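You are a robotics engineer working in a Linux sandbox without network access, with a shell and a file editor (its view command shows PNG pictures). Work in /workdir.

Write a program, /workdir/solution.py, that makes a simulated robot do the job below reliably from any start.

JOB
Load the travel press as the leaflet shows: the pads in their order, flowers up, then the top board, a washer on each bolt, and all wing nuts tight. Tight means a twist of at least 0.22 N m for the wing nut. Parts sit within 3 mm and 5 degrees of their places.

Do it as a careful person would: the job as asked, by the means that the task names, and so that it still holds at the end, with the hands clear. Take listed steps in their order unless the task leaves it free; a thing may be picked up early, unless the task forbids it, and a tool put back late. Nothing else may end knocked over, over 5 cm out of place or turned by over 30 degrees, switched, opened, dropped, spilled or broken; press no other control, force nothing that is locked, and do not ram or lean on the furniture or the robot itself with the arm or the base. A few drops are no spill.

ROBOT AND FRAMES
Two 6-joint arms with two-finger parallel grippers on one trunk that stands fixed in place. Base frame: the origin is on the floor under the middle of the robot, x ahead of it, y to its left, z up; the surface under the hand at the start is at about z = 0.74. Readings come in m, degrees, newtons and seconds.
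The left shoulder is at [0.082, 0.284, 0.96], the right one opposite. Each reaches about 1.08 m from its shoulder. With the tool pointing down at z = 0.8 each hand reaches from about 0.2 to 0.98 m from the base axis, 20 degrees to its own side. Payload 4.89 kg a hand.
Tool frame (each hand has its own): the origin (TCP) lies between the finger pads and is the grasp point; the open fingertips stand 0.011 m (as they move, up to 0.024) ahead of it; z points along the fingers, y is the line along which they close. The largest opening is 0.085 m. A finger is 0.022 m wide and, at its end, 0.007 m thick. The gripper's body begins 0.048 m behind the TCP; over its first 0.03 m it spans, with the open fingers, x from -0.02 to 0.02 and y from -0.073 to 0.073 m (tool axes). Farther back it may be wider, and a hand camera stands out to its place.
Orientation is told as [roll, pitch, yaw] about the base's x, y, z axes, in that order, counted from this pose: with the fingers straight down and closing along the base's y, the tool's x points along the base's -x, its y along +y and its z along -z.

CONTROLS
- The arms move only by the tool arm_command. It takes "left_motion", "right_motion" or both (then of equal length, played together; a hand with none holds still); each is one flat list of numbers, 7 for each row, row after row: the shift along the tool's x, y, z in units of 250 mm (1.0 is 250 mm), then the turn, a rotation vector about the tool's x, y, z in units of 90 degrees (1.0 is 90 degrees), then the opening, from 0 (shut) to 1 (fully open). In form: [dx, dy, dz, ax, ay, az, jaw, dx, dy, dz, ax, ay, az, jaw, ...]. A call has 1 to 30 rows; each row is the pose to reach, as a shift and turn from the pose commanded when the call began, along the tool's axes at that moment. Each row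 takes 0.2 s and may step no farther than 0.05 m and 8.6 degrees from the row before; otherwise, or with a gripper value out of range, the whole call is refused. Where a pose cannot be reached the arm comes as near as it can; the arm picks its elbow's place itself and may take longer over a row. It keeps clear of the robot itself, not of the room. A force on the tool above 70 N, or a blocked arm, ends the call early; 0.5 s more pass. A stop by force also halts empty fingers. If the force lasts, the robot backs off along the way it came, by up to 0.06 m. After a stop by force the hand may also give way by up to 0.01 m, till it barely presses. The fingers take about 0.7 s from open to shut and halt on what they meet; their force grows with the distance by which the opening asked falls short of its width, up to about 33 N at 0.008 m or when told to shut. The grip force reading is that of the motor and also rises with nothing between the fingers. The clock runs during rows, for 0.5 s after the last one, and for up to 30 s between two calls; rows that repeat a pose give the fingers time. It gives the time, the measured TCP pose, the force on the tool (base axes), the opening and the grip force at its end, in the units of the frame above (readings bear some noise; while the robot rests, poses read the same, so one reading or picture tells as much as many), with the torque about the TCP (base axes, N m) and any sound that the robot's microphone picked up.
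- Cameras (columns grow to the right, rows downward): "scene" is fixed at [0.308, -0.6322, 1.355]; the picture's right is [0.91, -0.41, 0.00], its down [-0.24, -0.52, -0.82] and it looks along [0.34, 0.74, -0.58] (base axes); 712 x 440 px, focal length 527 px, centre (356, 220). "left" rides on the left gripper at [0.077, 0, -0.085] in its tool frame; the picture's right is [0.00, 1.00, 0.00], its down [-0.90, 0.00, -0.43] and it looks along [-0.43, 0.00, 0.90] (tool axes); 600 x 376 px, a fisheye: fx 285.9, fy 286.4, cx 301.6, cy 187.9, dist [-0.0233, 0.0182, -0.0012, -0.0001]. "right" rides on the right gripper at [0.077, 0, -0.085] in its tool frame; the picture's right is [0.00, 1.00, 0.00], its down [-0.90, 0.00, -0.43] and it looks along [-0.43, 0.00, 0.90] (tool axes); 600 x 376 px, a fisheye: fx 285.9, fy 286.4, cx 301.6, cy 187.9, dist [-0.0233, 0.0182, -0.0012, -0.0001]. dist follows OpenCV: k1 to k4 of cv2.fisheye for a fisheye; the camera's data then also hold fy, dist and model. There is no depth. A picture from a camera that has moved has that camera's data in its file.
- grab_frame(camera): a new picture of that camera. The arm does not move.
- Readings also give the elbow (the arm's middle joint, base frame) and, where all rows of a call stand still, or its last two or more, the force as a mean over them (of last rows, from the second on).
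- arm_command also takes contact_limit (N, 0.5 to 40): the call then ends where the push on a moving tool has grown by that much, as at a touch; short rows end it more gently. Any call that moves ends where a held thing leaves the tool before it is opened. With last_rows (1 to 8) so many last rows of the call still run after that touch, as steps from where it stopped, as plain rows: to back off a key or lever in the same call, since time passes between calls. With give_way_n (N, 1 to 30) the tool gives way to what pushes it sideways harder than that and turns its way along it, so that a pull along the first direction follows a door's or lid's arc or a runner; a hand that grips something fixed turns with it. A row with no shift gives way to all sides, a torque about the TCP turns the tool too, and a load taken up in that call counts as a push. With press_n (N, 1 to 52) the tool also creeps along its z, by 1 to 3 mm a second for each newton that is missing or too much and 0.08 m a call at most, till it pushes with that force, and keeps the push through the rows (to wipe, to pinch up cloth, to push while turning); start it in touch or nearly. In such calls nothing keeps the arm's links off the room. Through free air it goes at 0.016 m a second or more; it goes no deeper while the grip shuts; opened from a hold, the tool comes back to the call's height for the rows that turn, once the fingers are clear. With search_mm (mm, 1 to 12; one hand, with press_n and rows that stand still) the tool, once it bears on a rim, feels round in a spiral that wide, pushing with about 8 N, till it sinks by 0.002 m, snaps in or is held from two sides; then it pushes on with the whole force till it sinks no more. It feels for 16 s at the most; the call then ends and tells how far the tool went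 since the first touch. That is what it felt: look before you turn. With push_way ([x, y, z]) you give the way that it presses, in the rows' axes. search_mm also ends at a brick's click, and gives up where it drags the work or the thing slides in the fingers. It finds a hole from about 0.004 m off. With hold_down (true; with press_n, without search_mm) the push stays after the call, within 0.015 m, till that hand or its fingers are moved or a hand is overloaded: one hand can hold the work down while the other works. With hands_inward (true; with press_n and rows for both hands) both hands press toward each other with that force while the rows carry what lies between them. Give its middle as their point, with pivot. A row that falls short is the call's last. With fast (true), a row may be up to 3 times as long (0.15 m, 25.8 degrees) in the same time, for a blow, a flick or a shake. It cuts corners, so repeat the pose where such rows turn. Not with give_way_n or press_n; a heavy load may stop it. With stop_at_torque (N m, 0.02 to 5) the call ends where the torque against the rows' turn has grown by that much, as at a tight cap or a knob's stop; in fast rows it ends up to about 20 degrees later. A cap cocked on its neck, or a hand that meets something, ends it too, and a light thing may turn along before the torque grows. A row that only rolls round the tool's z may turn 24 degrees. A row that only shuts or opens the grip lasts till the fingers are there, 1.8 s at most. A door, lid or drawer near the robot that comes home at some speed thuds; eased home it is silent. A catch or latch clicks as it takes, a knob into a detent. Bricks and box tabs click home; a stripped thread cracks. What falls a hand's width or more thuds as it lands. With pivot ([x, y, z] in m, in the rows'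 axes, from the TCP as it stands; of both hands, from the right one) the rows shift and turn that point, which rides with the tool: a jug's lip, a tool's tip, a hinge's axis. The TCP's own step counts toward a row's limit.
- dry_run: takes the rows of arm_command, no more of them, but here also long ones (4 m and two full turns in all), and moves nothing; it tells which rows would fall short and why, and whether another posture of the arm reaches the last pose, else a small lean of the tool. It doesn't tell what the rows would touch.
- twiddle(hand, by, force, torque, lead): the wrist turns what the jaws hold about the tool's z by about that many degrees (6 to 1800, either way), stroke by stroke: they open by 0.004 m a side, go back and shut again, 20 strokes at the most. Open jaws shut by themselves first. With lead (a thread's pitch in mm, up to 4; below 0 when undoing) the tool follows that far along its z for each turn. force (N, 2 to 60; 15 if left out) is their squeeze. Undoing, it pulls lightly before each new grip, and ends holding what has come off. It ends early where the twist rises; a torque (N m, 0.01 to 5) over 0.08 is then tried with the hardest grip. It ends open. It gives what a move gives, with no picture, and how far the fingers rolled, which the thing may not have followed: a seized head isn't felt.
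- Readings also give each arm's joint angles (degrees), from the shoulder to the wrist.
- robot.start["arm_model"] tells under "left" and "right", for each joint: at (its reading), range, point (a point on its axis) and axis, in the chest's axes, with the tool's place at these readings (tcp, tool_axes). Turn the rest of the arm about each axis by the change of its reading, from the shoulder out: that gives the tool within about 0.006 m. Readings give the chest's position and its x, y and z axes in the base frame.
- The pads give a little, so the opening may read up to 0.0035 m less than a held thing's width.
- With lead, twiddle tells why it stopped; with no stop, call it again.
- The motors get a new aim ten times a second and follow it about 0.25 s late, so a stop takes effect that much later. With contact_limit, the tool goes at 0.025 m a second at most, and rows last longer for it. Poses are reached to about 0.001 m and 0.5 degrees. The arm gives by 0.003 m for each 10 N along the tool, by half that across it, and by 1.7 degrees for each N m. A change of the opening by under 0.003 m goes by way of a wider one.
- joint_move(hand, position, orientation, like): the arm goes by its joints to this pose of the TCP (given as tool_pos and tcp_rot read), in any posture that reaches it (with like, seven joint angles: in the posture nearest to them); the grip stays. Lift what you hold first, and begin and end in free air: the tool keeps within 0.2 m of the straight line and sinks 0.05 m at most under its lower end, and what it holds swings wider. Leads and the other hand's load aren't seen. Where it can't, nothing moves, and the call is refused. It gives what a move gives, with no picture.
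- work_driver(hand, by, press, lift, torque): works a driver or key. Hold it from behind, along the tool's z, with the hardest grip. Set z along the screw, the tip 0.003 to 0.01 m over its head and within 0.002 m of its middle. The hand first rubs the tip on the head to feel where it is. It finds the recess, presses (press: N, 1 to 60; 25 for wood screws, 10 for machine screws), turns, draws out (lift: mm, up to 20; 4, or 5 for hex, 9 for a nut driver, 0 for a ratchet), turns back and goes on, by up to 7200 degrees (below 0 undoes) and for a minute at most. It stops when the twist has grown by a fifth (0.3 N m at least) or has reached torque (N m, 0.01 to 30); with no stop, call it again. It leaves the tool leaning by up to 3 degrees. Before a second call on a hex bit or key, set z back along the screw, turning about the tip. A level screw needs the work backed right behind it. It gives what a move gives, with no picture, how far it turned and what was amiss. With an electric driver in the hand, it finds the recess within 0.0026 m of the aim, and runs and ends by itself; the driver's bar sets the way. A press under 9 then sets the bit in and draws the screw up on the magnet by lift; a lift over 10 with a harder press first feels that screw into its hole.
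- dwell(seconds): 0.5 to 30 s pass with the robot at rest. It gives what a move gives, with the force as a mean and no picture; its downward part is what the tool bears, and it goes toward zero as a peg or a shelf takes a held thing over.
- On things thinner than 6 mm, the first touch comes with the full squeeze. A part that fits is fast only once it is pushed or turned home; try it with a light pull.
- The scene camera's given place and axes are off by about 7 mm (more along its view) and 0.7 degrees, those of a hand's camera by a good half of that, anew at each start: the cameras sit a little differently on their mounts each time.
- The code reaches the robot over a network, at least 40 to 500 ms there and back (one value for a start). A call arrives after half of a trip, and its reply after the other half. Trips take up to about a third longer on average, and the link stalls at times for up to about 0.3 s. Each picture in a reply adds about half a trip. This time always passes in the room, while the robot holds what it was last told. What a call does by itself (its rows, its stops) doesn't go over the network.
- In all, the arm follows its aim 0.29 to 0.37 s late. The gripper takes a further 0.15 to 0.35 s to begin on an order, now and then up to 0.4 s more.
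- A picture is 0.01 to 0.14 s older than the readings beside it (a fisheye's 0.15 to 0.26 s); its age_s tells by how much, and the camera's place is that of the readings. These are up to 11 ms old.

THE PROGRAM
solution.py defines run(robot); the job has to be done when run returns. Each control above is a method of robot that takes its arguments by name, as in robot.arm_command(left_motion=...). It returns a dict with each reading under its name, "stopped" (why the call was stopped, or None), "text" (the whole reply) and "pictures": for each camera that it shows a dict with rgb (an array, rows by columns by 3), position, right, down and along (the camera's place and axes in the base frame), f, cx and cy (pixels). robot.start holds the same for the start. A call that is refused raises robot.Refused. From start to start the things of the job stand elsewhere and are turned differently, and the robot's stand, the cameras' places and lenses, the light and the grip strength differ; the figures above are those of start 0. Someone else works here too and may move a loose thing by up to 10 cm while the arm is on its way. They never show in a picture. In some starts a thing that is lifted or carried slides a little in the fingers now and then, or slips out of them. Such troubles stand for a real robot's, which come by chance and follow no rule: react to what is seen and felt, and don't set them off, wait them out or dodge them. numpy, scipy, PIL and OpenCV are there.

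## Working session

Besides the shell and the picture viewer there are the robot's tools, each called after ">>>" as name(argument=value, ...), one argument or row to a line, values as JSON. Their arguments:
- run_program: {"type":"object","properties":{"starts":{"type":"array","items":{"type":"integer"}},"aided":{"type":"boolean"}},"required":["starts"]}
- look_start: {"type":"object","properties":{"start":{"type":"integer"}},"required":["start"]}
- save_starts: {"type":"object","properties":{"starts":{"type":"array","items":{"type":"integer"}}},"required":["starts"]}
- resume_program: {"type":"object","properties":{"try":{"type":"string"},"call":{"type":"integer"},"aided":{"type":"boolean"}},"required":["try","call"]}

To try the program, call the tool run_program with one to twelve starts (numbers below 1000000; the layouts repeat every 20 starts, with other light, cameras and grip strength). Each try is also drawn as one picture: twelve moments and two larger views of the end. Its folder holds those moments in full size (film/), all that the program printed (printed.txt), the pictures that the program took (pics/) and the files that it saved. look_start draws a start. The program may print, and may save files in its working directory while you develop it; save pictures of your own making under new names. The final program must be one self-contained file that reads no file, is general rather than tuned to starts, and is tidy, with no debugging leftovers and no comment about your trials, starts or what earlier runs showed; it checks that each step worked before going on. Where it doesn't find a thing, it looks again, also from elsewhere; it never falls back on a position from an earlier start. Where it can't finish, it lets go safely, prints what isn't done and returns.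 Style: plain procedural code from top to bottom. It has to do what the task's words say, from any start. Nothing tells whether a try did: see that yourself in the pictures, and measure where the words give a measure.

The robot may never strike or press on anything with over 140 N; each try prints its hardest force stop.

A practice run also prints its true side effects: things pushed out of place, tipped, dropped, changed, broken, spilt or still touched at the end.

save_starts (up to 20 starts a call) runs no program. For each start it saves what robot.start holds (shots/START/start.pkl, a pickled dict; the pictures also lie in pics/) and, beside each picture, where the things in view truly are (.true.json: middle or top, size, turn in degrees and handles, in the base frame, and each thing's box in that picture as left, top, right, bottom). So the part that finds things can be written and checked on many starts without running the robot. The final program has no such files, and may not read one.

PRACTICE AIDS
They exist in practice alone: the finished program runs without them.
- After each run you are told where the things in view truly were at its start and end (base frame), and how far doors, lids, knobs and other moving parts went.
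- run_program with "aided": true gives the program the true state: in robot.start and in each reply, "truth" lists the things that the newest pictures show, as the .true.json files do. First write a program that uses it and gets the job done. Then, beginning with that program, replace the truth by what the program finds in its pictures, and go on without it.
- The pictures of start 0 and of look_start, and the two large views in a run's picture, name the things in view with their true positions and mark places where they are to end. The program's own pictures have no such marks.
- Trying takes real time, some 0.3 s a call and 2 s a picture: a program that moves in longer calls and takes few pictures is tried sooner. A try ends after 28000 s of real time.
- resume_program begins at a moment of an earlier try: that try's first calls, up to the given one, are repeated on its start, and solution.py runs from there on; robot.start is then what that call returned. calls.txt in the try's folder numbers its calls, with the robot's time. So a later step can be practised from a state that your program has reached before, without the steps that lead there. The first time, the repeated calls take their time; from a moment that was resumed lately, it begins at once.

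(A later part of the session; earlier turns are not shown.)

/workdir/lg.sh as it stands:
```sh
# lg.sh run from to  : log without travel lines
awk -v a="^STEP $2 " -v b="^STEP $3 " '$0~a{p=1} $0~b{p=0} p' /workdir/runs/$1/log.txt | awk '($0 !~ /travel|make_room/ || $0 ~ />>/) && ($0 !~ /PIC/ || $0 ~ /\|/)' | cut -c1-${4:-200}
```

```bash
cd /workdir && for s in 1 3 4 5 9 12 13 15 17 18 19; do echo "== $s"; grep -h "choose_hold" runs/015_start$s/log.txt | sed "s/.*'hand': //; s/'depth.*//; s/'//g" | tr '\n' '|'; echo; grep -c "out of reach" runs/015_start$s/log.txt; done; sh lg.sh 015_start3 5 6 210 | cut -c1-210 | head -40
```

```text
== 1
right, side: 90, roll: 1, turn: 0, slope: 45, tilt: 27, offset: -0.018, |left, side: -90, roll: -1, turn: 0, slope: 45, tilt: 21, offset: 0.01, |left, side: -90, roll: -1, turn: 0, slope: 45, tilt: 27, offset: 0, |right, side: 0, roll: 1, turn: 0, slope: 45, tilt: 21, offset: 0, |right, side: 0, roll: 1, turn: 0, slope: 45, tilt: 21, offset: 0, |right, side: 90, roll: 1, turn: 0, slope: 45, tilt: 21, offset: 0, |
5
== 3
right, side: 90, roll: 1, turn: 0, slope: 45, tilt: 21, offset: -0.018, |left, side: -90, roll: -1, turn: 0, slope: 45, tilt: 21, offset: 0.01, |left, side: -90, roll: -1, turn: 0, slope: 45, tilt: 21, offset: 0, |right, side: 90, roll: 1, turn: 0, slope: 45, tilt: 21, offset: 0.01, |right, side: 90, roll: 1, turn: 0, slope: 45, tilt: 21, offset: 0, |
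0
== 4
right, side: 90, roll: 1, turn: 0, slope: 45, tilt: 27, offset: -0.018, |left, side: -90, roll: -1, turn: 0, slope: 45, tilt: 21, offset: 0.01, |left, side: -90, roll: -1, turn: 0, slope: 45, tilt: 27, offset: 0, |right, side: 0, roll: 1, turn: 0, slope: 45, tilt: 21, offset: 0, |right, side: 0, roll: 1, turn: 0, slope: 45, tilt: 21, offset: 0, |right, side: 0, roll: 1, turn: 0, slope: 45, tilt: 21, offset: 0, |
12
== 5
right, side: 90, roll: 1, turn: 0, slope: 45, tilt: 21, offset: -0.018, |left, side: -90, roll: -1, turn: 0, slope: 45, tilt: 21, offset: 0.01, |left, side: -90, roll: -1, turn: 0, slope: 45, tilt: 21, offset: 0, |145 DRY lay_pad/choose_hold/allowed right hand would fall short: row 9, 10, 11 (row 9: the arm would meet the other arm; short by 0.005 m and 4.0 degrees; another posture of the arm reaches the last pose)|146 265.1 lay_pad/choose_hold/allowed/make_room l [460.5,519.9,999.4] [0.2,0.2,-0.1] [0.1,-0.2,0.5] T -0.01 o 85.3 0.0  |147 DRY lay_pad/choose_hold/allowed right hand would fall short: row 7, 8, 9, 11 (row 7: the arm would meet the other arm; short by 0.047 m and 4.0 degrees; another posture of the arm reaches the last pose)|148 DRY lay_pad/choose_hold/allowed right hand would fall short: row 7, 8, 9, 10, 11 (row 7: the arm would meet the other arm; short by 0.049 m and 4.0 degrees; another posture of the arm reaches the last pose)|149 DRY lay_pad/choose_hold/allowed right hand would fall short: row 7, 8, 9, 10, 11, 12 (row 7: the arm would meet the other arm; short by 0.018 m and 2.0 degrees; another posture of the arm reaches the last pose)|150 DRY lay_pad/choose_hold/allowed right hand would fall short: row 7, 8, 9, 11 (row 7: the arm would meet the other arm; short by 0.032 m and 3.0 degrees; another posture of the arm reaches the last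 pose)|right, side: 90, roll: 1, turn: 0, slope: 45, tilt: 27, offset: 0.01, |
0
== 9
right, side: 90, roll: 1, turn: 0, slope: 45, tilt: 27, offset: -0.018, |left, side: -90, roll: -1, turn: 0, slope: 45, tilt: 21, offset: 0.01, |left, side: -90, roll: -1, turn: 0, slope: 45, tilt: 21, offset: 0, |145 DRY lay_pad/choose_hold/allowed right hand would fall short: row 10, 11 (row 10: the arm would meet the other arm; short by 0.006 m and 5.0 degrees; another posture of the arm reaches the last pose)|146 288.6 lay_pad/choose_hold/allowed/make_room l [399.8,620.1,999.1] [0.2,-0.1,0.1] [-0.1,-0.4,0.2] T -0.02 o 85.2 0.0  |147 DRY lay_pad/choose_hold/allowed right hand would fall short: row 7, 8, 9, 10, 11 (row 7: the arm would meet the other arm; short by 0.013 m and 2.0 degrees; another posture of the arm reaches the last pose)|148 DRY lay_pad/choose_hold/allowed right hand would fall short: row 7, 8, 9, 10, 11 (row 7: the arm would meet the other arm; short by 0.014 m and 2.0 degrees; another posture of the arm reaches the last pose)|149 DRY lay_pad/choose_hold/allowed right hand would fall short: row 8, 9, 10, 11 (row 8: the arm would meet the other arm; short by 0.119 m and 9.0 degrees; another posture of the arm reaches the last pose)|150 DRY lay_pad/choose_hold/allowed right hand would fall short: row 7, 8, 9, 10, 11 (row 7: the arm would meet the other arm; short by 0.008 m and 1.0 degrees; another posture of the arm reaches the last pose)|151 DRY lay_pad/choose_hold/allowed right hand would fall short: row 7, 8, 9, 10, 11 (row 7: the arm would meet the other arm; short by 0.013 m and 2.0 degrees; another posture of the arm reaches the last pose)|152 DRY lay_pad/choose_hold/allowed right hand would fall short: row 8, 9, 10, 11 (row 8: the arm would meet the other arm;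 short by 0.123 m and 9.0 degrees; another posture of the arm reaches the last pose)|153 DRY lay_pad/choose_hold/allowed right hand would fall short: row 7, 8, 9, 10, 11 (row 7: the arm would meet the other arm; short by 0.004 m and 1.0 degrees; another posture of the arm reaches the last pose)|154 DRY lay_pad/choose_hold/allowed right hand would fall short: row 8, 9, 10, 11 (row 8: the arm would meet the other arm; short by 0.119 m and 9.0 degrees; another posture of the arm reaches the last pose)|155 DRY lay_pad/choose_hold/allowed right hand would fall short: row 7, 8, 9, 10, 11 (row 7: the arm would meet the other arm; short by 0.008 m and 1.0 degrees; another posture of the arm reaches the last pose)|left, side: -90, roll: -1, turn: 0, slope: 58, tilt: 21, offset: 0, |right, side: 0, roll: 1, turn: 0, slope: 45, tilt: 21, offset: 0, |
0
== 12
right, side: 90, roll: 1, turn: 0, slope: 45, tilt: 27, offset: -0.018, |82 DRY lay_pad/choose_hold/allowed right hand would fall short: row 8, 9, 10, 11, 12, 13, 14 (row 8: the arm would meet the other arm; short by 0.078 m and 9.0 degrees; another posture of the arm reaches the last pose)|83 159.8 lay_pad/choose_hold/allowed/make_room l [340.9,719.4,998.2] [0.0,0.0,-0.1] [0.0,-0.5,0.3] T 0.01 o 85.2 0.0  |84 DRY lay_pad/choose_hold/allowed right hand would fall short: row 7, 8, 9, 10, 11, 12, 13, 14 (row 7: the arm would meet the other arm; short by 0.004 m and 0.0 degrees; another posture of the arm reaches the last pose)|left, side: -90, roll: -1, turn: 0, slope: 45, tilt: 21, offset: 0.01, |left, side: -90, roll: -1, turn: 0, slope: 45, tilt: 21, offset: 0, |right, side: 90, roll: 1, turn: 0, slope: 45, tilt: 21, offset: 0.01, |right, side: 90, roll: 1, turn: 0, slope: 45, tilt: 21, offset: 0, |
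0
== 13
49 DRY lay_pad/choose_hold/allowed left hand would fall short: row 9, 10, 11, 12 (row 9: the arm would meet the robots body; short by 0.004 m and 2.0 degrees; another posture of the arm reaches the last pose)|left, side: 90, roll: -1, turn: 180, slope: 45, tilt: 27, offset: 0, |83 DRY lay_pad/choose_hold/allowed right hand would fall short: row 10, 11 (row 10: the arm would meet the robots body; short by 0.016 m and 14.0 degrees; another posture of the arm reaches the last pose)|84 DRY lay_pad/choose_hold/allowed right hand would fall short: row 10, 11 (row 10: the arm would meet the robots body; short by 0.016 m and 15.0 degrees; another posture of the arm reaches the last pose)|85 DRY lay_pad/choose_hold/allowed right hand would fall short: row 9, 10, 11 (row 9: the arm would meet the robots body; short by 0.003 m and 2.0 degrees; another posture of the arm reaches the last pose)|86 DRY lay_pad/choose_hold/allowed right hand would fall short: row 9, 10 (row 9: the arm would meet the robots body; short by 0.016 m and 13.0 degrees; another posture of the arm reaches the last pose)|87 DRY lay_pad/choose_hold/allowed right hand would fall short: row 10 (row 10: the arm would meet the robots body; short by 0.006 m and 3.0 degrees; another posture of the arm reaches the last pose)|88 DRY lay_pad/choose_hold/allowed right hand would fall short: row 9, 10, 11 (row 9: the arm would meet the robots body; short by 0.003 m and 2.0 degrees; another posture of the arm reaches the last pose)|89 DRY lay_pad/choose_hold/allowed right hand would fall short: row 9, 10 (row 9: the arm would meet the robots body; short by 0.015 m and 13.0 degrees; another posture of the arm reaches the last pose)|90 DRY lay_pad/choose_hold/allowed right hand would fall short: row 9, 10, 11 (row 9: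 the arm would meet the robots body; short by 0.003 m and 2.0 degrees; another posture of the arm reaches the last pose)|91 DRY lay_pad/choose_hold/allowed right hand would fall short: row 10, 11 (row 10: the arm would meet the robots body; short by 0.016 m and 14.0 degrees; another posture of the arm reaches the last pose)|left, side: 0, roll: 1, turn: 0, slope: 45, tilt: 21, offset: 0, |
0
== 15
right, side: 90, roll: 1, turn: 0, slope: 45, tilt: 27, offset: -0.018, |left, side: -90, roll: -1, turn: 0, slope: 45, tilt: 21, offset: 0.01, |left, side: -90, roll: -1, turn: 0, slope: 45, tilt: 21, offset: 0, |right, side: 90, roll: 1, turn: 0, slope: 45, tilt: 21, offset: 0.01, |right, side: 90, roll: 1, turn: 0, slope: 45, tilt: 21, offset: 0, |
0
== 17
left, side: -90, roll: -1, turn: 0, slope: 45, tilt: 21, offset: 0.01, |left, side: -90, roll: -1, turn: 0, slope: 45, tilt: 21, offset: 0.01, |left, side: -90, roll: -1, turn: 0, slope: 45, tilt: 21, offset: 0.01, |
0
== 18
right, side: 90, roll: 1, turn: 0, slope: 45, tilt: 21, offset: -0.018, |81 DRY lay_pad/choose_hold/allowed right hand would fall short: row 8, 9, 10, 11, 12, 13 (row 8: the arm would meet the other arm; short by 0.083 m and 7.0 degrees; another posture of the arm reaches the last pose)|82 173.9 lay_pad/choose_hold/allowed/make_room l [459.2,520.7,999.6] [-0.1,0.1,-0.1] [-0.5,0.2,0.1] T -0.02 o 85.3 0.0  |83 DRY lay_pad/choose_hold/allowed right hand would fall short: row 7, 8, 9, 10, 11, 12, 13 (row 7: the arm would meet the other arm; short by 0.006 m and 1.0 degrees; another posture of the arm reaches the last pose)|left, side: -90, roll: -1, turn: 0, slope: 45, tilt: 21, offset: 0.01, |left, side: -90, roll: -1, turn: 0, slope: 45, tilt: 21, offset: 0, |right, side: 90, roll: 1, turn: 0, slope: 45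, tilt: 21, offset: 0.01, |right, side: 90, roll: 1, turn: 0, slope: 45, tilt: 21, offset: 0, |
0
== 19
right, side: 90, roll: 1, turn: 0, slope: 45, tilt: 27, offset: -0.018, |left, side: -90, roll: -1, turn: 0, slope: 45, tilt: 21, offset: 0.01, |left, side: -90, roll: -1, turn: 0, slope: 45, tilt: 21, offset: 0, |right, side: 90, roll: 1, turn: 0, slope: 45, tilt: 21, offset: 0.01, |left, side: 0, roll: -1, turn: 0, slope: 45, tilt: 21, offset: 0, |
0
STEP 5 lay_pad ('blue',) call 139
140 DRY lay_pad/locate_sheet/look_near/look/allowed left hand would fall short: row 10, 11, 12, 13 (row 10: the arm would meet the other arm; short by 0.031 m and 2.0 degrees; no clear posture reaches the last 
   = locate_sheet [[0.5199, 0.2001, -1.9155], 0.028]  1.9s
   = choose_hold {'hand': 'right', 'side': 90, 'roll': 1, 'turn': 0, 'slope': 45, 'tilt': 21, 'offset': 0.01, 'depth': 0.016, 'swing': 0}  0.1s
149 304.8 lay_pad/sink r [508.1,127.3,786.7] [45.0,0.0,-1.8] [0.5,0.4,0.1] T 0.02 o 29.8 0.1  
150 306.2 lay_pad r [508.5,142.7,786.4] [44.9,0.0,-1.8] [1.1,-0.5,0.6] T 0.02 o 29.8 0.0  
151 308.5 lay_pad r [507.8,138.5,813.3] [66.9,0.1,-1.9] [-0.3,0.0,1.4] T 0.06 o 4.3 5.0  | blue[520,203,788]-92,21
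152 314.4 lay_pad/grasp r [508.1,138.5,813.3] [67.0,0.1,-1.9] [0.4,0.2,0.3] T 0.05 o 4.3 5.1  
153 315.8 lay_pad r [508.5,139.8,843.3] [66.8,0.1,-1.9] [-0.9,0.5,0.8] T -0.02 o 3.7 4.5  | blue[520,204,816]-92,23
   = see_press True [0.6675, -0.1493, 0.0469] 0.3s
   = see_press True [0.6702, -0.155, 0.1014] 0.3s
163 333.8 lay_pad r [659.0,-218.5,870.7] [66.1,0.3,-0.2] [-1.0,0.6,0.7] T -0.01 o 3.7 4.9  | blue[669,-154,842]-91,24
   = measure_hold True [0.0095, 0.0161, 0.4365] 0.2s
166 336.8 lay_pad r [659.0,-218.3,871.8] [66.0,0.3,0.3] [-0.2,-0.5,-0.8] T -0.01 o 3.7 4.9  | blue[668,-154,843]-90,24
167 339.2 lay_pad r [659.7,-218.3,833.8] [66.0,0.3,0.3] [1.1,0.5,-0.2] T 0.0 o 3.7 4.9  | blue[669,-154,805]-90,24
168 340.6 lay_pad r [660.4,-213.9,830.8] [66.0,0.3,0.3] [0.0,0.1,0.3] T 0.03 o 3.7 4.8  | blue[670,-150,802]-90,24
169 342.9 lay_pad r [659.9,-211.8,806.1] [45.0,0.1,0.6] [-0.6,-0.1,-0.7] T 0.01 o 26.5 0.0  | blue[670,-149,785]-91,4
170 344.8 lay_pad r [660.6,-230.5,805.3] [45.0,0.1,0.6] [-0.5,-0.2,0.1] T 0.0 o 26.5 0.0  | blue[670,-149,783]-91,0
171 346.2 lay_pad r [661.8,-291.7,887.3] [45.0,0.0,0.5] [0.1,-0.6,0.5] T -0.01 o 26.5 0.1  
   = see_press True [0.6696, -0.1551, 0.088] 0.3s
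PRINT pad off blue [ 0.0015 -0.0018 -0.1198] 0.3472222222222222
177 358.8  l [642.9,-202.4,897.6] [-0.1,13.9,-120.1] [0.5,-0.2,0.6] T 0.02 o 85.0 0.0  
```

```bash
cd /workdir; sh lg.sh 015_start1 5 7 190 | grep -v "DRY" | sed -n '10,50p'
```

```text
154 311.8 let_go l [461.0,519.5,998.9] [0.0,-0.1,-0.3] [0.4,0.3,-0.9] T 0.01 o 84.9 0.0  
155 313.6 let_go r [459.1,301.5,884.2] [47.1,0.0,-91.9] [-0.6,-0.7,0.0] T 0.03 o 25.1 0.0  | blue[527,299,775]-92,0
   = locate_sheet [[0.5271, 0.299, -1.97], 0.028]  1.9s
   = choose_hold {'hand': 'right', 'side': 0, 'roll': 1, 'turn': 0, 'slope': 45, 'tilt': 21, 'offset': 0, 'depth': 0.016, 'swing': 0}  0.1s
164 336.8 lay_pad/sink r [454.0,301.5,785.0] [44.8,-0.2,-91.9] [-0.2,-0.2,0.6] T -0.03 o 30.6 0.2  
165 338.2 lay_pad r [469.3,300.3,787.2] [44.8,-0.2,-91.9] [0.8,-0.4,1.1] T 0.0 o 30.6 0.1  
166 340.6 lay_pad r [465.0,301.5,790.5] [49.1,0.0,-91.9] [0.4,0.2,0.5] T 0.0 o 14.1 0.2 >> right hand out of reach, approached as far as the arm can: row 3 (row 3: the arm would meet the oth
167 342.4 lay_pad r [465.0,301.3,790.6] [49.1,0.0,-91.9] [-0.4,-0.2,0.0] T -0.01 o 14.4 0.0 >> right hand out of reach, approached as far as the arm can: row 2 (row 2: the arm would meet the
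168 344.0 lay_pad/grasp r [464.7,300.6,793.5] [49.8,-0.1,-92.1] [-0.6,-0.2,5.3] T 0.0 o 8.9 42.7  | blue[536,299,776]-92,4
169 345.4 lay_pad r [466.1,301.9,820.6] [49.3,-0.2,-92.0] [2.4,-1.7,1.6] T 0.03 o 6.0 41.0  | blue[534,300,785]-92,24
170 347.4 lay_pad/travel r [453.5,265.9,889.1] [52.0,0.1,-91.7] [-0.3,-0.3,0.0] T 0.01 o 3.6 38.3 >> right hand out of reach, approached as far as the arm can: row 6 (row 6: the arm would me
   = see_press True [0.602, 0.1197, -0.0545] 0.3s
175 356.0 lay_pad r [540.7,119.5,873.0] [66.0,-0.1,-90.1] [-0.5,0.2,0.1] T 0.01 o 3.6 38.6  | blue[612,120,842]-90,24
176 357.3 lay_pad/picture r [540.9,119.7,872.8] [66.0,-0.1,-90.1] [0.1,0.1,-0.3] T 0.02 o 3.6 38.9  | blue[612,120,841]-90,24
   = measure_hold False [0, 0.016, 0] 0.4s
178 359.1 lay_pad r [540.9,119.7,872.8] [66.0,-0.1,-90.1] [0.6,-0.7,-0.9] T -0.02 o 3.6 39.4  
   = measure_hold True [0.0006, 0.0154, 0.1953] 0.3s
181 362.0 lay_pad r [539.6,120.2,873.0] [66.0,-0.1,-90.1] [0.6,0.2,-0.5] T -0.03 o 3.6 38.7  | blue[611,121,841]-90,24
182 364.4 lay_pad r [538.0,119.8,836.7] [66.7,0.0,-90.1] [-0.7,-0.3,3.0] T -0.01 o 5.0 39.9  | blue[613,120,817]-90,12
183 365.9 lay_pad r [541.5,120.1,834.4] [66.6,-0.1,-90.1] [-0.4,-1.3,3.7] T -0.02 o 5.0 40.3  | blue[617,121,815]-90,11
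184 368.1 lay_pad r [544.7,120.2,806.0] [45.1,0.0,-90.1] [-0.5,-0.5,1.1] T -0.02 o 26.2 0.0  | blue[620,121,796]-90,18
185 370.1 lay_pad r [524.7,119.8,806.0] [45.1,0.0,-90.0] [0.2,-0.5,0.3] T 0.01 o 26.2 0.0  | pink[600,120,774]-90,0 blue[618,121,796]-89,17
186 371.5 lay_pad r [465.5,120.6,885.9] [45.1,0.0,-90.0] [0.2,-0.8,0.7] T 0.02 o 26.2 0.0  
   = see_press False [0.602, 0.1197, -0.0545] 0.3s
   = see_press True [0.6018, 0.1197, -0.2342] 0.3s
PRINT pad off blue [-0.0044 -0.0035  0.2199] 0.4722222222222222
195 382.0  l [626.6,72.4,977.0] [-0.1,14.1,-60.1] [0.1,-0.6,0.1] T 0.03 o 84.9 0.0  
STEP 6 lay_pad ('white',) call 195
   = locate_sheet [[0.6769, -0.2151, 3.8178], 0.028]  10.0s
   = choose_hold {'hand': 'right', 'side': 90, 'roll': 1, 'turn': 0, 'slope': 45, 'tilt': 21, 'offset': 0, 'depth': 0.016, 'swing': 0}  0.0s
218 422.4 lay_pad/sink r [682.4,-288.5,787.9] [44.8,-0.1,3.7] [-0.3,-1.2,-0.1] T -0.02 o 29.8 0.1  
219 423.8 lay_pad r [680.8,-271.7,788.0] [44.8,-0.1,3.7] [0.6,0.9,-0.3] T 0.0 o 29.8 0.1  
220 426.0 lay_pad r [681.7,-277.2,814.5] [67.3,0.0,3.6] [0.0,1.2,1.7] T -0.04 o 4.1 28.6  | white[677,-213,789]-86,21
221 427.0 lay_pad/grasp r [681.8,-277.5,814.5] [67.3,0.1,3.6] [-0.8,0.4,1.7] T -0.06 o 4.1 28.7  
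222 428.4 lay_pad r [681.9,-277.5,844.0] [66.9,-0.1,3.7] [0.0,-0.1,0.2] T -0.03 o 4.1 28.8  | white[677,-214,817]-86,23
   = see_press False [0.6018, 0.1197, -0.2342] 0.3s
   = see_press True [0.602, 0.1194, -0.0358] 0.3s
232 446.6 lay_pad r [602.3,56.9,872.6] [65.7,0.0,-0.1] [0.2,-0.3,-0.5] T 0.0 o 4.1 28.6  | white[602,120,844]-90,24
   = measure_hold True [-0.0001, 0.0168, -0.7052] 0.2s
235 449.6 lay_pad r [602.2,56.6,872.3] [66.0,-0.6,-0.7] [-0.8,-0.7,0.0] T -0.02 o 4.1 28.6  
236 451.5 lay_pad r [602.1,57.4,856.9] [66.4,-0.6,-0.5] [-0.4,-0.2,0.8] T 0.05 o 4.1 27.9 >> TOUCH | blue[617,123,798]-91,18 white[602,121,830]-90,22
```

```bash
cd /workdir && sh lg.sh 015_start5 5 6 170 | grep -v "DRY" | head -24; echo; sh lg.sh 015_start13 2 4 170 | grep -v "DRY" | head -44; cat off.py
```

```text
STEP 5 lay_pad ('blue',) call 138
   = locate_sheet [[0.4199, 0.2001, -1.891], 0.028]  2.0s
   = choose_hold {'hand': 'right', 'side': 90, 'roll': 1, 'turn': 0, 'slope': 45, 'tilt': 27, 'offset': 0.01, 'depth': 0.016, 'swing': 0}  0.3s
153 272.3 lay_pad/sink r [406.8,127.4,786.5] [45.0,0.1,-1.9] [-0.8,0.2,-0.4] T 0.01 o 30.5 0.0  
154 273.6 lay_pad r [407.4,143.0,786.7] [45.0,0.1,-1.9] [-0.3,0.4,0.3] T 0.01 o 30.5 0.1  
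155 275.8 lay_pad r [407.8,142.9,823.6] [61.1,0.0,-1.9] [0.8,0.8,0.4] T 0.03 o 4.3 9.0  | blue[420,205,791]-92,27
156 281.6 lay_pad/grasp r [407.8,143.0,823.5] [61.2,0.0,-1.8] [0.7,0.8,0.4] T 0.02 o 4.3 9.0  
157 282.9 lay_pad r [408.1,143.1,853.2] [61.0,0.1,-1.9] [0.7,0.5,-1.0] T 0.02 o 4.1 8.8  | blue[420,204,819]-92,29
   = see_press False [0.502, 0.02, -0.1049] 0.3s
   = see_press False [0.502, 0.02, -0.1049] 0.3s
   = see_press False [0.502, 0.02, -0.1049] 0.3s
   = see_press True [0.5675, -0.15, 0.0046] 0.3s
PRINT lay_pad blue - the press does not look as it should
175 306.3 let_go l [529.2,66.4,927.7] [0.0,14.2,60.1] [-0.3,0.0,0.7] T 0.0 o 85.3 0.0  
176 310.4 let_go/sink r [491.9,-168.2,811.1] [60.4,0.0,-0.1] [0.1,-0.5,1.2] T -0.07 o 4.5 9.1 >> TOUCH | yello[502,23,770]-90,0 blue[502,-106,779]-90,27
177 311.7 let_go/release r [491.9,-168.1,811.3] [59.9,0.1,-0.1] [-0.4,-0.3,0.4] T 0.04 o 14.7 0.1  | blue[502,-107,776]-90,24
178 313.2 let_go r [491.3,-168.1,884.5] [59.8,0.1,-0.1] [-0.1,0.0,-0.1] T -0.02 o 14.7 0.1  | blue[500,-114,761]-91,0
   = locate_sheet [[0.4999, -0.114, -1.2107], 0.004]  10.0s
PRINT lay_pad blue - no hand finds room to take it
199 349.1 let_go l [468.9,181.9,897.0] [-0.1,15.1,-19.9] [0.4,-0.2,0.1] T -0.03 o 85.3 0.1  
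200 350.1 let_go r [550.5,-94.5,897.2] [0.0,15.0,19.9] [0.5,-0.5,0.3] T -0.02 o 85.0 0.0  
   = locate_sheet [[0.4999, -0.1139, -1.2029], 0.004]  2.3s
PRINT lay_pad blue - no hand finds room to take it
205 361.7 let_go l [468.9,181.9,897.0] [-0.1,15.1,-19.9] [-0.4,-0.2,0.9] T 0.01 o 85.3 0.1  

STEP 2 lay_pad ('green',) call 44
   = locate_sheet [[0.6202, 0.2667, 48.0757], 0.028]  1.9s
   = choose_hold {'hand': 'left', 'side': 90, 'roll': -1, 'turn': 180, 'slope': 45, 'tilt': 27, 'offset': 0, 'depth': 0.016, 'swing': 0}  3.9s
52 117.8 lay_pad/sink l [674.5,218.2,787.9] [-45.0,-0.1,-131.9] [0.1,-0.9,0.6] T -0.01 o 30.2 0.1  
53 119.5 lay_pad l [662.7,229.0,786.2] [-45.0,-0.1,-131.9] [0.4,0.1,-0.5] T -0.01 o 30.2 0.0  
54 121.9 lay_pad l [662.2,228.3,823.3] [-61.0,0.0,-132.0] [-0.2,-0.4,0.7] T -0.06 o 4.3 6.5  | green[617,269,792]-42,27
55 127.8 lay_pad/grasp l [662.0,228.3,823.2] [-61.1,0.0,-132.0] [-0.6,-0.6,1.0] T -0.01 o 4.3 5.8  
56 129.4 lay_pad l [661.9,227.3,853.0] [-60.8,0.0,-132.0] [-0.2,-0.4,0.0] T 0.01 o 4.0 5.4  | green[618,267,820]-42,29
   = see_press True [0.694, 0.0862, 44.9332] 0.3s
63 147.8 lay_pad l [653.2,128.3,884.5] [-59.9,0.1,44.7] [0.7,0.2,-0.3] T 0.0 o 4.0 6.0  | green[690,81,850]126,30
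   = measure_hold True [-0.001, 0.0174, 7.199] 0.4s
66 151.3 lay_pad l [652.3,126.4,884.0] [-60.3,-3.5,51.3] [-0.4,-0.4,-0.5] T -0.01 o 4.0 5.0  | green[696,86,850]135,30
67 154.3 lay_pad l [652.4,124.3,834.1] [-60.4,-3.6,51.3] [0.9,-0.7,-0.5] T 0.0 o 4.0 5.7  | green[696,84,800]135,30
68 155.9 lay_pad l [655.1,121.5,832.3] [-60.3,-3.6,51.3] [-0.7,-0.3,0.2] T 0.01 o 4.0 5.1  | green[699,81,798]135,30
69 158.3 lay_pad l [654.2,125.1,794.2] [-45.2,-1.0,51.9] [-0.1,-1.4,2.7] T -0.01 o 26.8 0.0  | green[696,85,774]135,7
70 160.4 lay_pad l [640.2,140.0,792.4] [-45.1,-1.0,52.0] [-1.0,-0.6,0.5] T 0.01 o 27.2 0.0  | green[695,85,766]135,0
71 162.0 lay_pad l [596.9,182.1,873.7] [-45.3,-1.0,52.0] [0.4,0.4,-0.8] T 0.03 o 27.2 0.0  
   = see_press True [0.6943, 0.086, 44.9679] 0.2s
77 174.5  r [684.1,139.6,897.9] [0.0,14.0,100.1] [-0.3,-0.3,0.4] T 0.01 o 85.3 0.0  
STEP 3 lay_pad ('yellow',) call 77
   = locate_sheet [[0.3994, 0.2649, 41.0972], 0.028]  1.9s
   = choose_hold {'hand': 'left', 'side': 0, 'roll': 1, 'turn': 0, 'slope': 45, 'tilt': 21, 'offset': 0, 'depth': 0.016, 'swing': 0}  0.4s
94 196.6 lay_pad/sink l [344.1,217.1,786.9] [44.9,0.0,-49.0] [-0.9,-0.4,0.4] T 0.0 o 30.4 0.0  
95 198.3 lay_pad l [356.7,227.4,786.2] [44.9,0.0,-49.0] [-0.1,0.0,0.4] T -0.03 o 30.4 0.1  
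96 200.8 lay_pad l [353.0,225.1,813.9] [66.9,-0.2,-48.7] [1.2,-0.1,-0.1] T 0.06 o 4.4 3.8  | yello[402,268,788]-49,21
97 206.7 lay_pad/grasp l [353.0,224.9,813.9] [66.9,-0.2,-48.7] [-0.3,-0.1,0.6] T -0.01 o 4.4 4.2  | yello[402,267,788]-49,21
98 208.3 lay_pad l [352.9,224.5,842.3] [66.8,-0.2,-48.8] [0.0,0.8,1.0] T 0.0 o 3.7 3.9  | yello[401,267,814]-49,24
PRINT lay_pad yellow - no camera gets near enough
100 219.1 let_go/sink l [557.7,-51.7,794.3] [66.2,0.1,-44.9] [1.0,0.9,0.4] T 0.0 o 5.3 4.5 >> TOUCH | green[696,86,766]135,0 yello[604,-5,771]-45,19 base[695,87,777]-45,0
101 220.7 let_go/release l [557.8,-51.7,794.6] [66.2,0.1,-44.9] [-0.8,-0.8,0.0] T 0.01 o 14.8 0.0  | yello[603,-6,769]-45,16
102 222.7 let_go l [558.2,-50.7,884.2] [66.2,0.1,-44.9] [0.8,0.8,-0.1] T 0.0 o 14.8 0.1  | yello[600,-9,751]-45,0
103 223.9 let_go r [460.1,-520.6,999.3] [0.1,0.1,-0.1] [-0.4,-0.1,-0.4] T 0.0 o 85.3 0.0  
   = locate_sheet [[0.5997, -0.0087, 44.4855], 0.004]  5.8s
PRINT lay_pad yellow - no hand finds room to take it
116 253.8 let_go l [555.6,229.3,1007.4] [0.2,15.0,45.0] [-0.6,0.5,-0.1] T -0.02 o 84.8 0.1  
117 255.1 let_go r [650.9,8.0,897.2] [0.0,15.0,19.8] [-1.0,-0.1,0.4] T 0.03 o 85.3 0.0  
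   = locate_sheet [[0.6001, -0.0091, 44.6564], 0.004]  2.0s
PRINT lay_pad yellow - no hand finds room to take it
124 272.8 let_go l [649.0,-27.1,897.5] [0.0,15.1,-19.9] [1.2,-0.3,0.0] T -0.04 o 84.8 0.1  
125 273.9 let_go r [461.1,-519.3,999.2] [0.2,0.1,-0.1] [0.0,-0.6,0.5] T -0.02 o 85.3 0.1  
PRINT Not done (no hand finds room to take it): the yellow pad, the pink pad, the blue pad, the white pad, the top board, washer 1, washer 2, washer 3, washer 4, nut 1, n
126 275.2  r [461.1,-519.3,999.2] [0.2,0.1,-0.1] [-1.1,-0.4,-0.2] T -0.02 o 85.3 0.1  
# offline harness
import glob,pickle,time,sys
src=''.join(open(f).read() for f in sorted(glob.glob('/workdir/src/[a-y]_*.py')))
exec(compile(src,'sol','exec'))
np.set_printoptions(precision=2,suppress=True,linewidth=200)
kit['level']=.749
for h in SIDE: arms[h]=dict(lens=np.zeros(6),doubt=np.zeros(3),jaw=OPEN)
def files(run,tag): return sorted(glob.glob(f'/workdir/runs/{run}/s*_{tag}.pkl'))
def V(f):
    d=pickle.load(open(f,'rb')); rig.update(d['r'])
    if 'kit' in d: kit.update(d['kit']); arms.update(d['arms'])
    else:
        for h in SIDE: arms[h]['pose']=measured(h)
    v=make_view(d['pic'],d['cam'] if d['cam']!='scene' else None); v['truth']=d['truth']; v['file']=f; v['tool']=measured(d['cam']) if d['cam']!='scene' else None; return v
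def TP(v,name): return [np.array([*t['centre'][:2],t['yaw']+90]) for t in v['truth'] if name in t['name']]
def mm(e,per=90): return np.array([e[0]*1000,e[1]*1000,wrap(e[2],per)])
def draw(v,outlines,centre=None,half=100,out=400,image=None):
    P=[project(v,o[0]) for o in outlines]
    c=P[0].mean(0) if centre is None else project(v,centre); s=out/2/half
    im=cv2.warpAffine(np.clip(v['image'] if image is None else image,0,255).astype(np.uint8),np.array([[s,0,out/2-s*c[0]],[0,s,out/2-s*c[1]]]),(out,out),flags=cv2.INTER_CUBIC)
    if im.ndim==2: im=cv2.cvtColor(im,cv2.COLOR_GRAY2RGB)
    for p,col in zip(P,[(255,0,0),(0,255,255),(255,255,0),(255,0,255)]*9):
        for q in p: cv2.circle(im,tuple(np.round((q-c)*s+out/2).astype(int).tolist()),1,col,-1)
    return im
def sheet(ims,cols,name='v/a.png',labels=None):
    ims=[np.ascontiguousarray(i) for i in ims]
    for i,l in zip(ims,labels or []): cv2.putText(i,str(l),(2,11),0,.38,(255,255,0),1)
    while len(ims)%cols: ims.append(ims[0]*0)
    cv2.imwrite(name,np.vstack([np.hstack(ims[i:i+cols]) for i in range(0,len(ims),cols)])[...,::-1])
```

```bash
cd /workdir && for s in 1 3 4 5 9 12 13 15 18 19; do echo -n "$s: "; grep -B1 "lay_pad/grasp " runs/015_start$s/log.txt | grep -v "^--" | awk '{for(i=1;i<=NF;i++) if($i=="o") printf "%s/%s%s", $(i+1), $(i+2), (NR%2? ">":"  ")}'; echo; done; sh lg.sh 015_start12 7 8 200 | grep -v DRY | head -14; echo; sh lg.sh 015_start15 8 12 200 | grep -v "DRY\|seat\|see_press\|locate_bolt\|^aim" | head -70
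```

```text
1: 4.4/18.4>4.4/18.4  4.7/3.5>4.7/3.4  4.7/16.5>4.7/16.2  16.3/8.8>15.3/35.4  14.4/0.0>8.9/42.7  4.1/28.6>4.1/28.7  
3: 4.5/25.5>4.5/25.5  4.3/9.6>3.7/9.5  4.3/10.1>4.3/10.7  4.3/5.0>4.3/5.1  4.3/28.1>4.3/28.3  
4: 4.2/15.5>4.2/15.1  4.1/16.5>4.1/16.2  4.2/9.6>4.2/10.1  21.6/0.1>0.3/28.3  22.0/0.1>0.0/27.8  22.1/0.0>0.4/28.4  
5: 4.3/21.6>4.0/21.1  4.4/1.8>4.4/1.9  4.4/20.9>4.4/21.3  4.3/9.0>4.3/9.0  
9: 4.2/7.9>4.2/8.1  4.5/8.2>4.5/8.9  4.5/7.3>4.5/6.9  4.5/12.4>4.4/12.3  4.4/2.3>4.0/22.8  
12: 4.3/7.8>4.3/7.8  4.6/8.5>4.6/7.7  4.6/10.2>4.6/9.8  4.3/3.4>4.3/3.6  4.3/3.8>4.3/3.4  
13: 4.3/6.5>4.3/5.8  4.4/3.8>4.4/4.2  
15: 4.0/28.0>4.0/28.1  4.4/10.2>4.4/11.5  4.2/10.5>4.2/10.7  3.7/9.3>3.7/8.8  4.6/9.8>4.6/9.2  
18: 4.6/10.6>4.6/10.8  4.1/1.4>4.1/23.9  4.0/22.5>4.0/22.2  4.4/8.9>4.4/9.1  4.4/19.0>4.4/18.9  
19: 4.0/11.2>4.0/10.1  4.4/8.0>4.4/7.2  4.5/2.4>4.2/23.3  4.4/6.2>4.4/6.5  4.8/8.1>4.8/7.5  
STEP 7 lay_top () call 207
   = locate_sheet [[0.5698, -0.0551, -0.386], 0.01]  0.6s
217 404.6 lay_top/pick_up/come_down/sink r [569.8,-54.6,786.1] [0.1,-0.2,89.4] [-0.7,0.0,-0.7] T -0.04 o 39.8 0.0  
218 406.1 lay_top/pick_up/grasp r [569.8,-54.6,786.1] [0.1,-0.2,89.4] [1.0,0.3,-0.5] T 0.03 o 0.0 22.1  | top[570,-98,765]-95,0
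219 407.4 lay_top/pick_up/grasp/release r [569.8,-54.6,786.1] [0.1,-0.2,89.4] [-0.2,-0.2,-0.9] T 0.01 o 9.8 0.1  
PRINT lay_top - the fingers missed the part
220 408.3 let_go l [459.6,520.0,998.5] [0.0,-0.2,-0.2] [0.9,0.2,0.1] T 0.01 o 85.2 0.0  
221 410.1 let_go r [568.7,-54.9,886.0] [0.0,-0.2,89.4] [0.7,-0.6,-0.1] T 0.0 o 9.8 0.1  
   = locate_sheet [[0.5698, -0.0983, -4.8528], 0.01]  1.2s
233 424.7 lay_top/pick_up/come_down/sink r [569.4,-97.9,785.7] [0.0,0.0,85.0] [-0.1,0.2,0.4] T -0.04 o 39.7 0.0  
234 426.2 lay_top/pick_up/grasp r [569.4,-97.9,785.8] [0.0,0.0,85.1] [-1.1,0.4,2.1] T 0.08 o 16.1 26.8  | top[569,-98,765]-95,0
235 427.7 lay_top/pick_up r [569.9,-98.9,816.1] [0.0,0.0,85.0] [-0.7,0.9,-2.3] T 0.02 o 16.1 26.6  | top[570,-99,795]-95,0
236 429.0 lay_top r [568.9,-99.0,865.7] [0.0,0.0,85.0] [-0.1,0.3,-1.8] T 0.01 o 16.1 26.9  | top[569,-99,845]-95,0
   = see_press True [0.502, 0.1202, 0.0418] 0.3s

STEP 8 lay_washer ((1, 1),) call 241
washer 0.9389712810516357 [ 0.4481 -0.2178  0.758 ]
   = locate_washer [0.4481, -0.2178, 0.758]  0.1s
249 428.6 lay_washer/pick_up/come_down/centre r [448.7,-217.0,800.9] [0.0,0.2,0.0] [-0.1,-0.5,0.2] T 0.02 o 36.5 0.1  
250 429.5 lay_washer/pick_up/come_down/centre r [447.5,-219.1,800.7] [0.0,0.2,0.0] [-0.6,0.4,-0.5] T 0.0 o 36.5 0.0  
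251 430.4 lay_washer/pick_up/come_down/centre r [448.0,-218.2,799.8] [0.0,0.2,0.0] [-0.2,0.0,-0.7] T -0.01 o 36.5 0.1  
252 432.3 lay_washer/pick_up/come_down/sink r [446.3,-218.7,777.1] [0.0,0.2,0.0] [0.2,0.0,-1.1] T -0.02 o 36.5 0.1  
253 433.2 lay_washer/pick_up/centre r [448.5,-217.4,777.1] [0.0,0.2,0.0] [-0.1,0.2,-0.1] T -0.02 o 36.5 0.0  
254 434.4 lay_washer/pick_up/grasp r [448.5,-217.5,777.1] [0.0,0.2,0.0] [0.0,-0.1,0.1] T 0.02 o 23.9 32.0  | washe[448,-217,758]-90,0
255 435.9 lay_washer/pick_up r [448.6,-217.9,807.5] [0.0,0.2,0.0] [1.0,0.2,-0.6] T -0.04 o 23.9 31.4  | washe[448,-218,789]-90,0
in hand 0.68 0.86 [[-0.0, -0.0, 0.0], [0.2, -0.2, 0.0]] [ 0.0004 -0.      0.0191]
262 449.2 lay_washer/release r [555.7,174.5,817.4] [0.0,0.1,0.3] [0.6,-0.4,-0.2] T 0.0 o 33.9 0.1  | white[502,119,781]-90,0 washe[556,174,794]-89,0
washer on 0.5144602060317993 [ 0.     -0.0005 -0.0105]
267 454.0  r [555.2,120.1,867.1] [-0.1,13.9,-0.1] [1.0,0.7,-0.3] T 0.01 o 85.3 0.1  
STEP 9 lay_washer ((-1, 1),) call 267
PRINT lay_washer (-1, 1) - no more washers are in sight
297 487.9 let_go l [615.8,169.6,957.2] [0.0,14.9,0.0] [-0.5,0.9,-0.1] T 0.02 o 85.4 0.1  
298 488.8 let_go r [614.4,-300.1,957.1] [-0.1,14.9,0.0] [-0.3,-0.4,0.4] T 0.0 o 85.3 0.0  
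washer 0.927506148815155 [ 0.4483 -0.02    0.758 ]
   = locate_washer [0.4483, -0.02, 0.758]  1.9s
334 526.0 lay_washer/pick_up/come_down/sink r [448.1,-20.9,777.8] [0.0,0.1,0.0] [0.2,-0.1,-0.4] T 0.02 o 36.8 0.1  
335 527.3 lay_washer/pick_up/grasp r [448.1,-20.9,777.9] [0.0,0.1,0.0] [-0.2,0.3,0.1] T 0.06 o 24.1 31.8  | washe[448,-21,758]-90,1
336 528.8 lay_washer/pick_up r [448.9,-19.8,808.3] [0.0,0.1,0.0] [-0.2,0.9,-0.1] T -0.02 o 24.1 31.4  | washe[449,-20,789]-90,1
in hand 0.7 0.71 [[-0.0003, -0.0001, -0.0001], [-0.9, -0.3, 0.0]] [-0.0002  0.      0.0199]
347 547.1 lay_washer/release r [448.2,174.6,816.7] [-0.2,0.1,-0.1] [-0.5,-0.5,1.7] T -0.01 o 33.6 0.4  | white[502,120,782]-91,0 top[502,121,800]-90,0 washe[448,175,794]-88,0 washe[556,175,794]-89,0
washer on 0.6823815107345581 [ 0.      0.0005 -0.0105]
352 552.1  r [555.6,120.6,866.8] [0.0,14.0,0.1] [0.6,0.1,0.2] T 0.01 o 85.1 0.0  
STEP 10 lay_washer ((1, -1),) call 352
washer 0.9166406393051147 [ 0.4482 -0.0861  0.758 ]
   = locate_washer [0.4482, -0.0861, 0.758]  0.1s
360 560.2 lay_washer/pick_up/come_down/sink r [448.3,-85.6,777.9] [0.1,0.0,0.1] [0.1,-0.6,0.0] T 0.01 o 36.2 0.0  
361 561.7 lay_washer/pick_up/grasp r [448.3,-85.5,778.0] [0.1,0.0,0.1] [-0.5,0.2,0.9] T 0.0 o 24.0 31.7  | washe[448,-85,758]-90,1
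362 563.1 lay_washer/pick_up r [448.3,-87.2,808.4] [0.1,0.0,0.1] [0.5,0.7,-0.7] T 0.01 o 24.0 31.7  | washe[448,-87,788]-90,1
in hand 0.64 0.67 [[-0.0005, -0.0001, -0.0001], [1.2, -0.0, 0.0]] [ 0.0001 -0.      0.02  ]
369 575.3 lay_washer/release r [555.1,67.1,817.2] [0.1,0.2,-0.2] [1.2,-0.7,0.0] T 0.0 o 33.5 0.1  | washe[556,66,794]-92,0
washer on 0.4902026951313019 [-0.0005  0.0005 -0.0105]
374 580.0  r [554.8,121.0,869.8] [0.0,14.1,-0.2] [0.9,-0.5,-0.9] T -0.01 o 85.3 0.1  
STEP 11 lay_washer ((-1, -1),) call 374
washer 0.951657772064209 [ 0.4478 -0.1521  0.758 ]
   = locate_washer [0.4478, -0.1521, 0.758]  0.1s
382 587.4 lay_washer/pick_up/come_down/centre r [447.7,-152.2,802.1] [0.2,0.0,-0.2] [0.3,0.0,-0.2] T -0.01 o 36.4 0.1  
383 589.3 lay_washer/pick_up/come_down/sink r [447.9,-152.2,780.3] [0.2,0.0,-0.2] [0.5,0.5,-1.2] T 0.0 o 36.4 0.0  
384 590.6 lay_washer/pick_up/grasp r [448.8,-152.5,780.6] [0.2,0.0,-0.2] [0.0,-0.5,-0.7] T 0.02 o 24.0 31.6  | washe[448,-152,758]-90,2
385 592.0 lay_washer/pick_up r [448.4,-151.6,798.1] [0.2,0.1,-0.2] [0.2,-1.0,-0.1] T -0.01 o 0.1 25.9 >> stopped in row 4 (right hand): the held thing left the tool; the commanded pose is now the meas
PRINT lay_washer (-1, -1) - the part slipped out of the fingers
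386 592.9 let_go l [459.3,519.6,997.8] [0.1,0.1,-0.1] [1.4,0.0,0.1] T -0.01 o 85.4 0.0  
387 594.6 let_go r [448.5,-151.5,884.6] [0.2,0.0,-0.2] [-0.4,-0.5,-0.9] T -0.03 o 0.1 25.9  
PRINT lay_washer (-1, -1) - no more washers are in sight
416 622.3 let_go l [613.7,169.6,955.2] [0.2,15.0,-0.1] [-0.2,-1.0,-0.5] T -0.03 o 85.4 0.1  
417 623.2 let_go r [614.3,-298.4,957.7] [0.2,14.9,-0.1] [-0.2,-0.5,0.4] T 0.01 o 85.3 0.0  
PRINT lay_washer (-1, -1) - no more washers are in sight
446 651.8 let_go l [614.9,170.1,957.1] [0.2,15.0,-0.1] [0.1,1.0,0.9] T 0.03 o 85.4 0.0  
447 652.7 let_go r [615.5,-300.5,956.0] [0.2,14.9,-0.1] [0.1,-0.4,0.4] T 0.03 o 85.3 0.1  
PRINT Not done (no more washers are in sight): washer 4, nut 1, nut 2, nut 3, nut 4, tightening nut 1, tightening nut 2, tightening nut 3, tightening nut 4
448 653.7  r [615.5,-300.5,956.0] [0.2,14.9,-0.1] [-0.5,-1.1,0.4] T 0.04 o 85.3 0.1  
```

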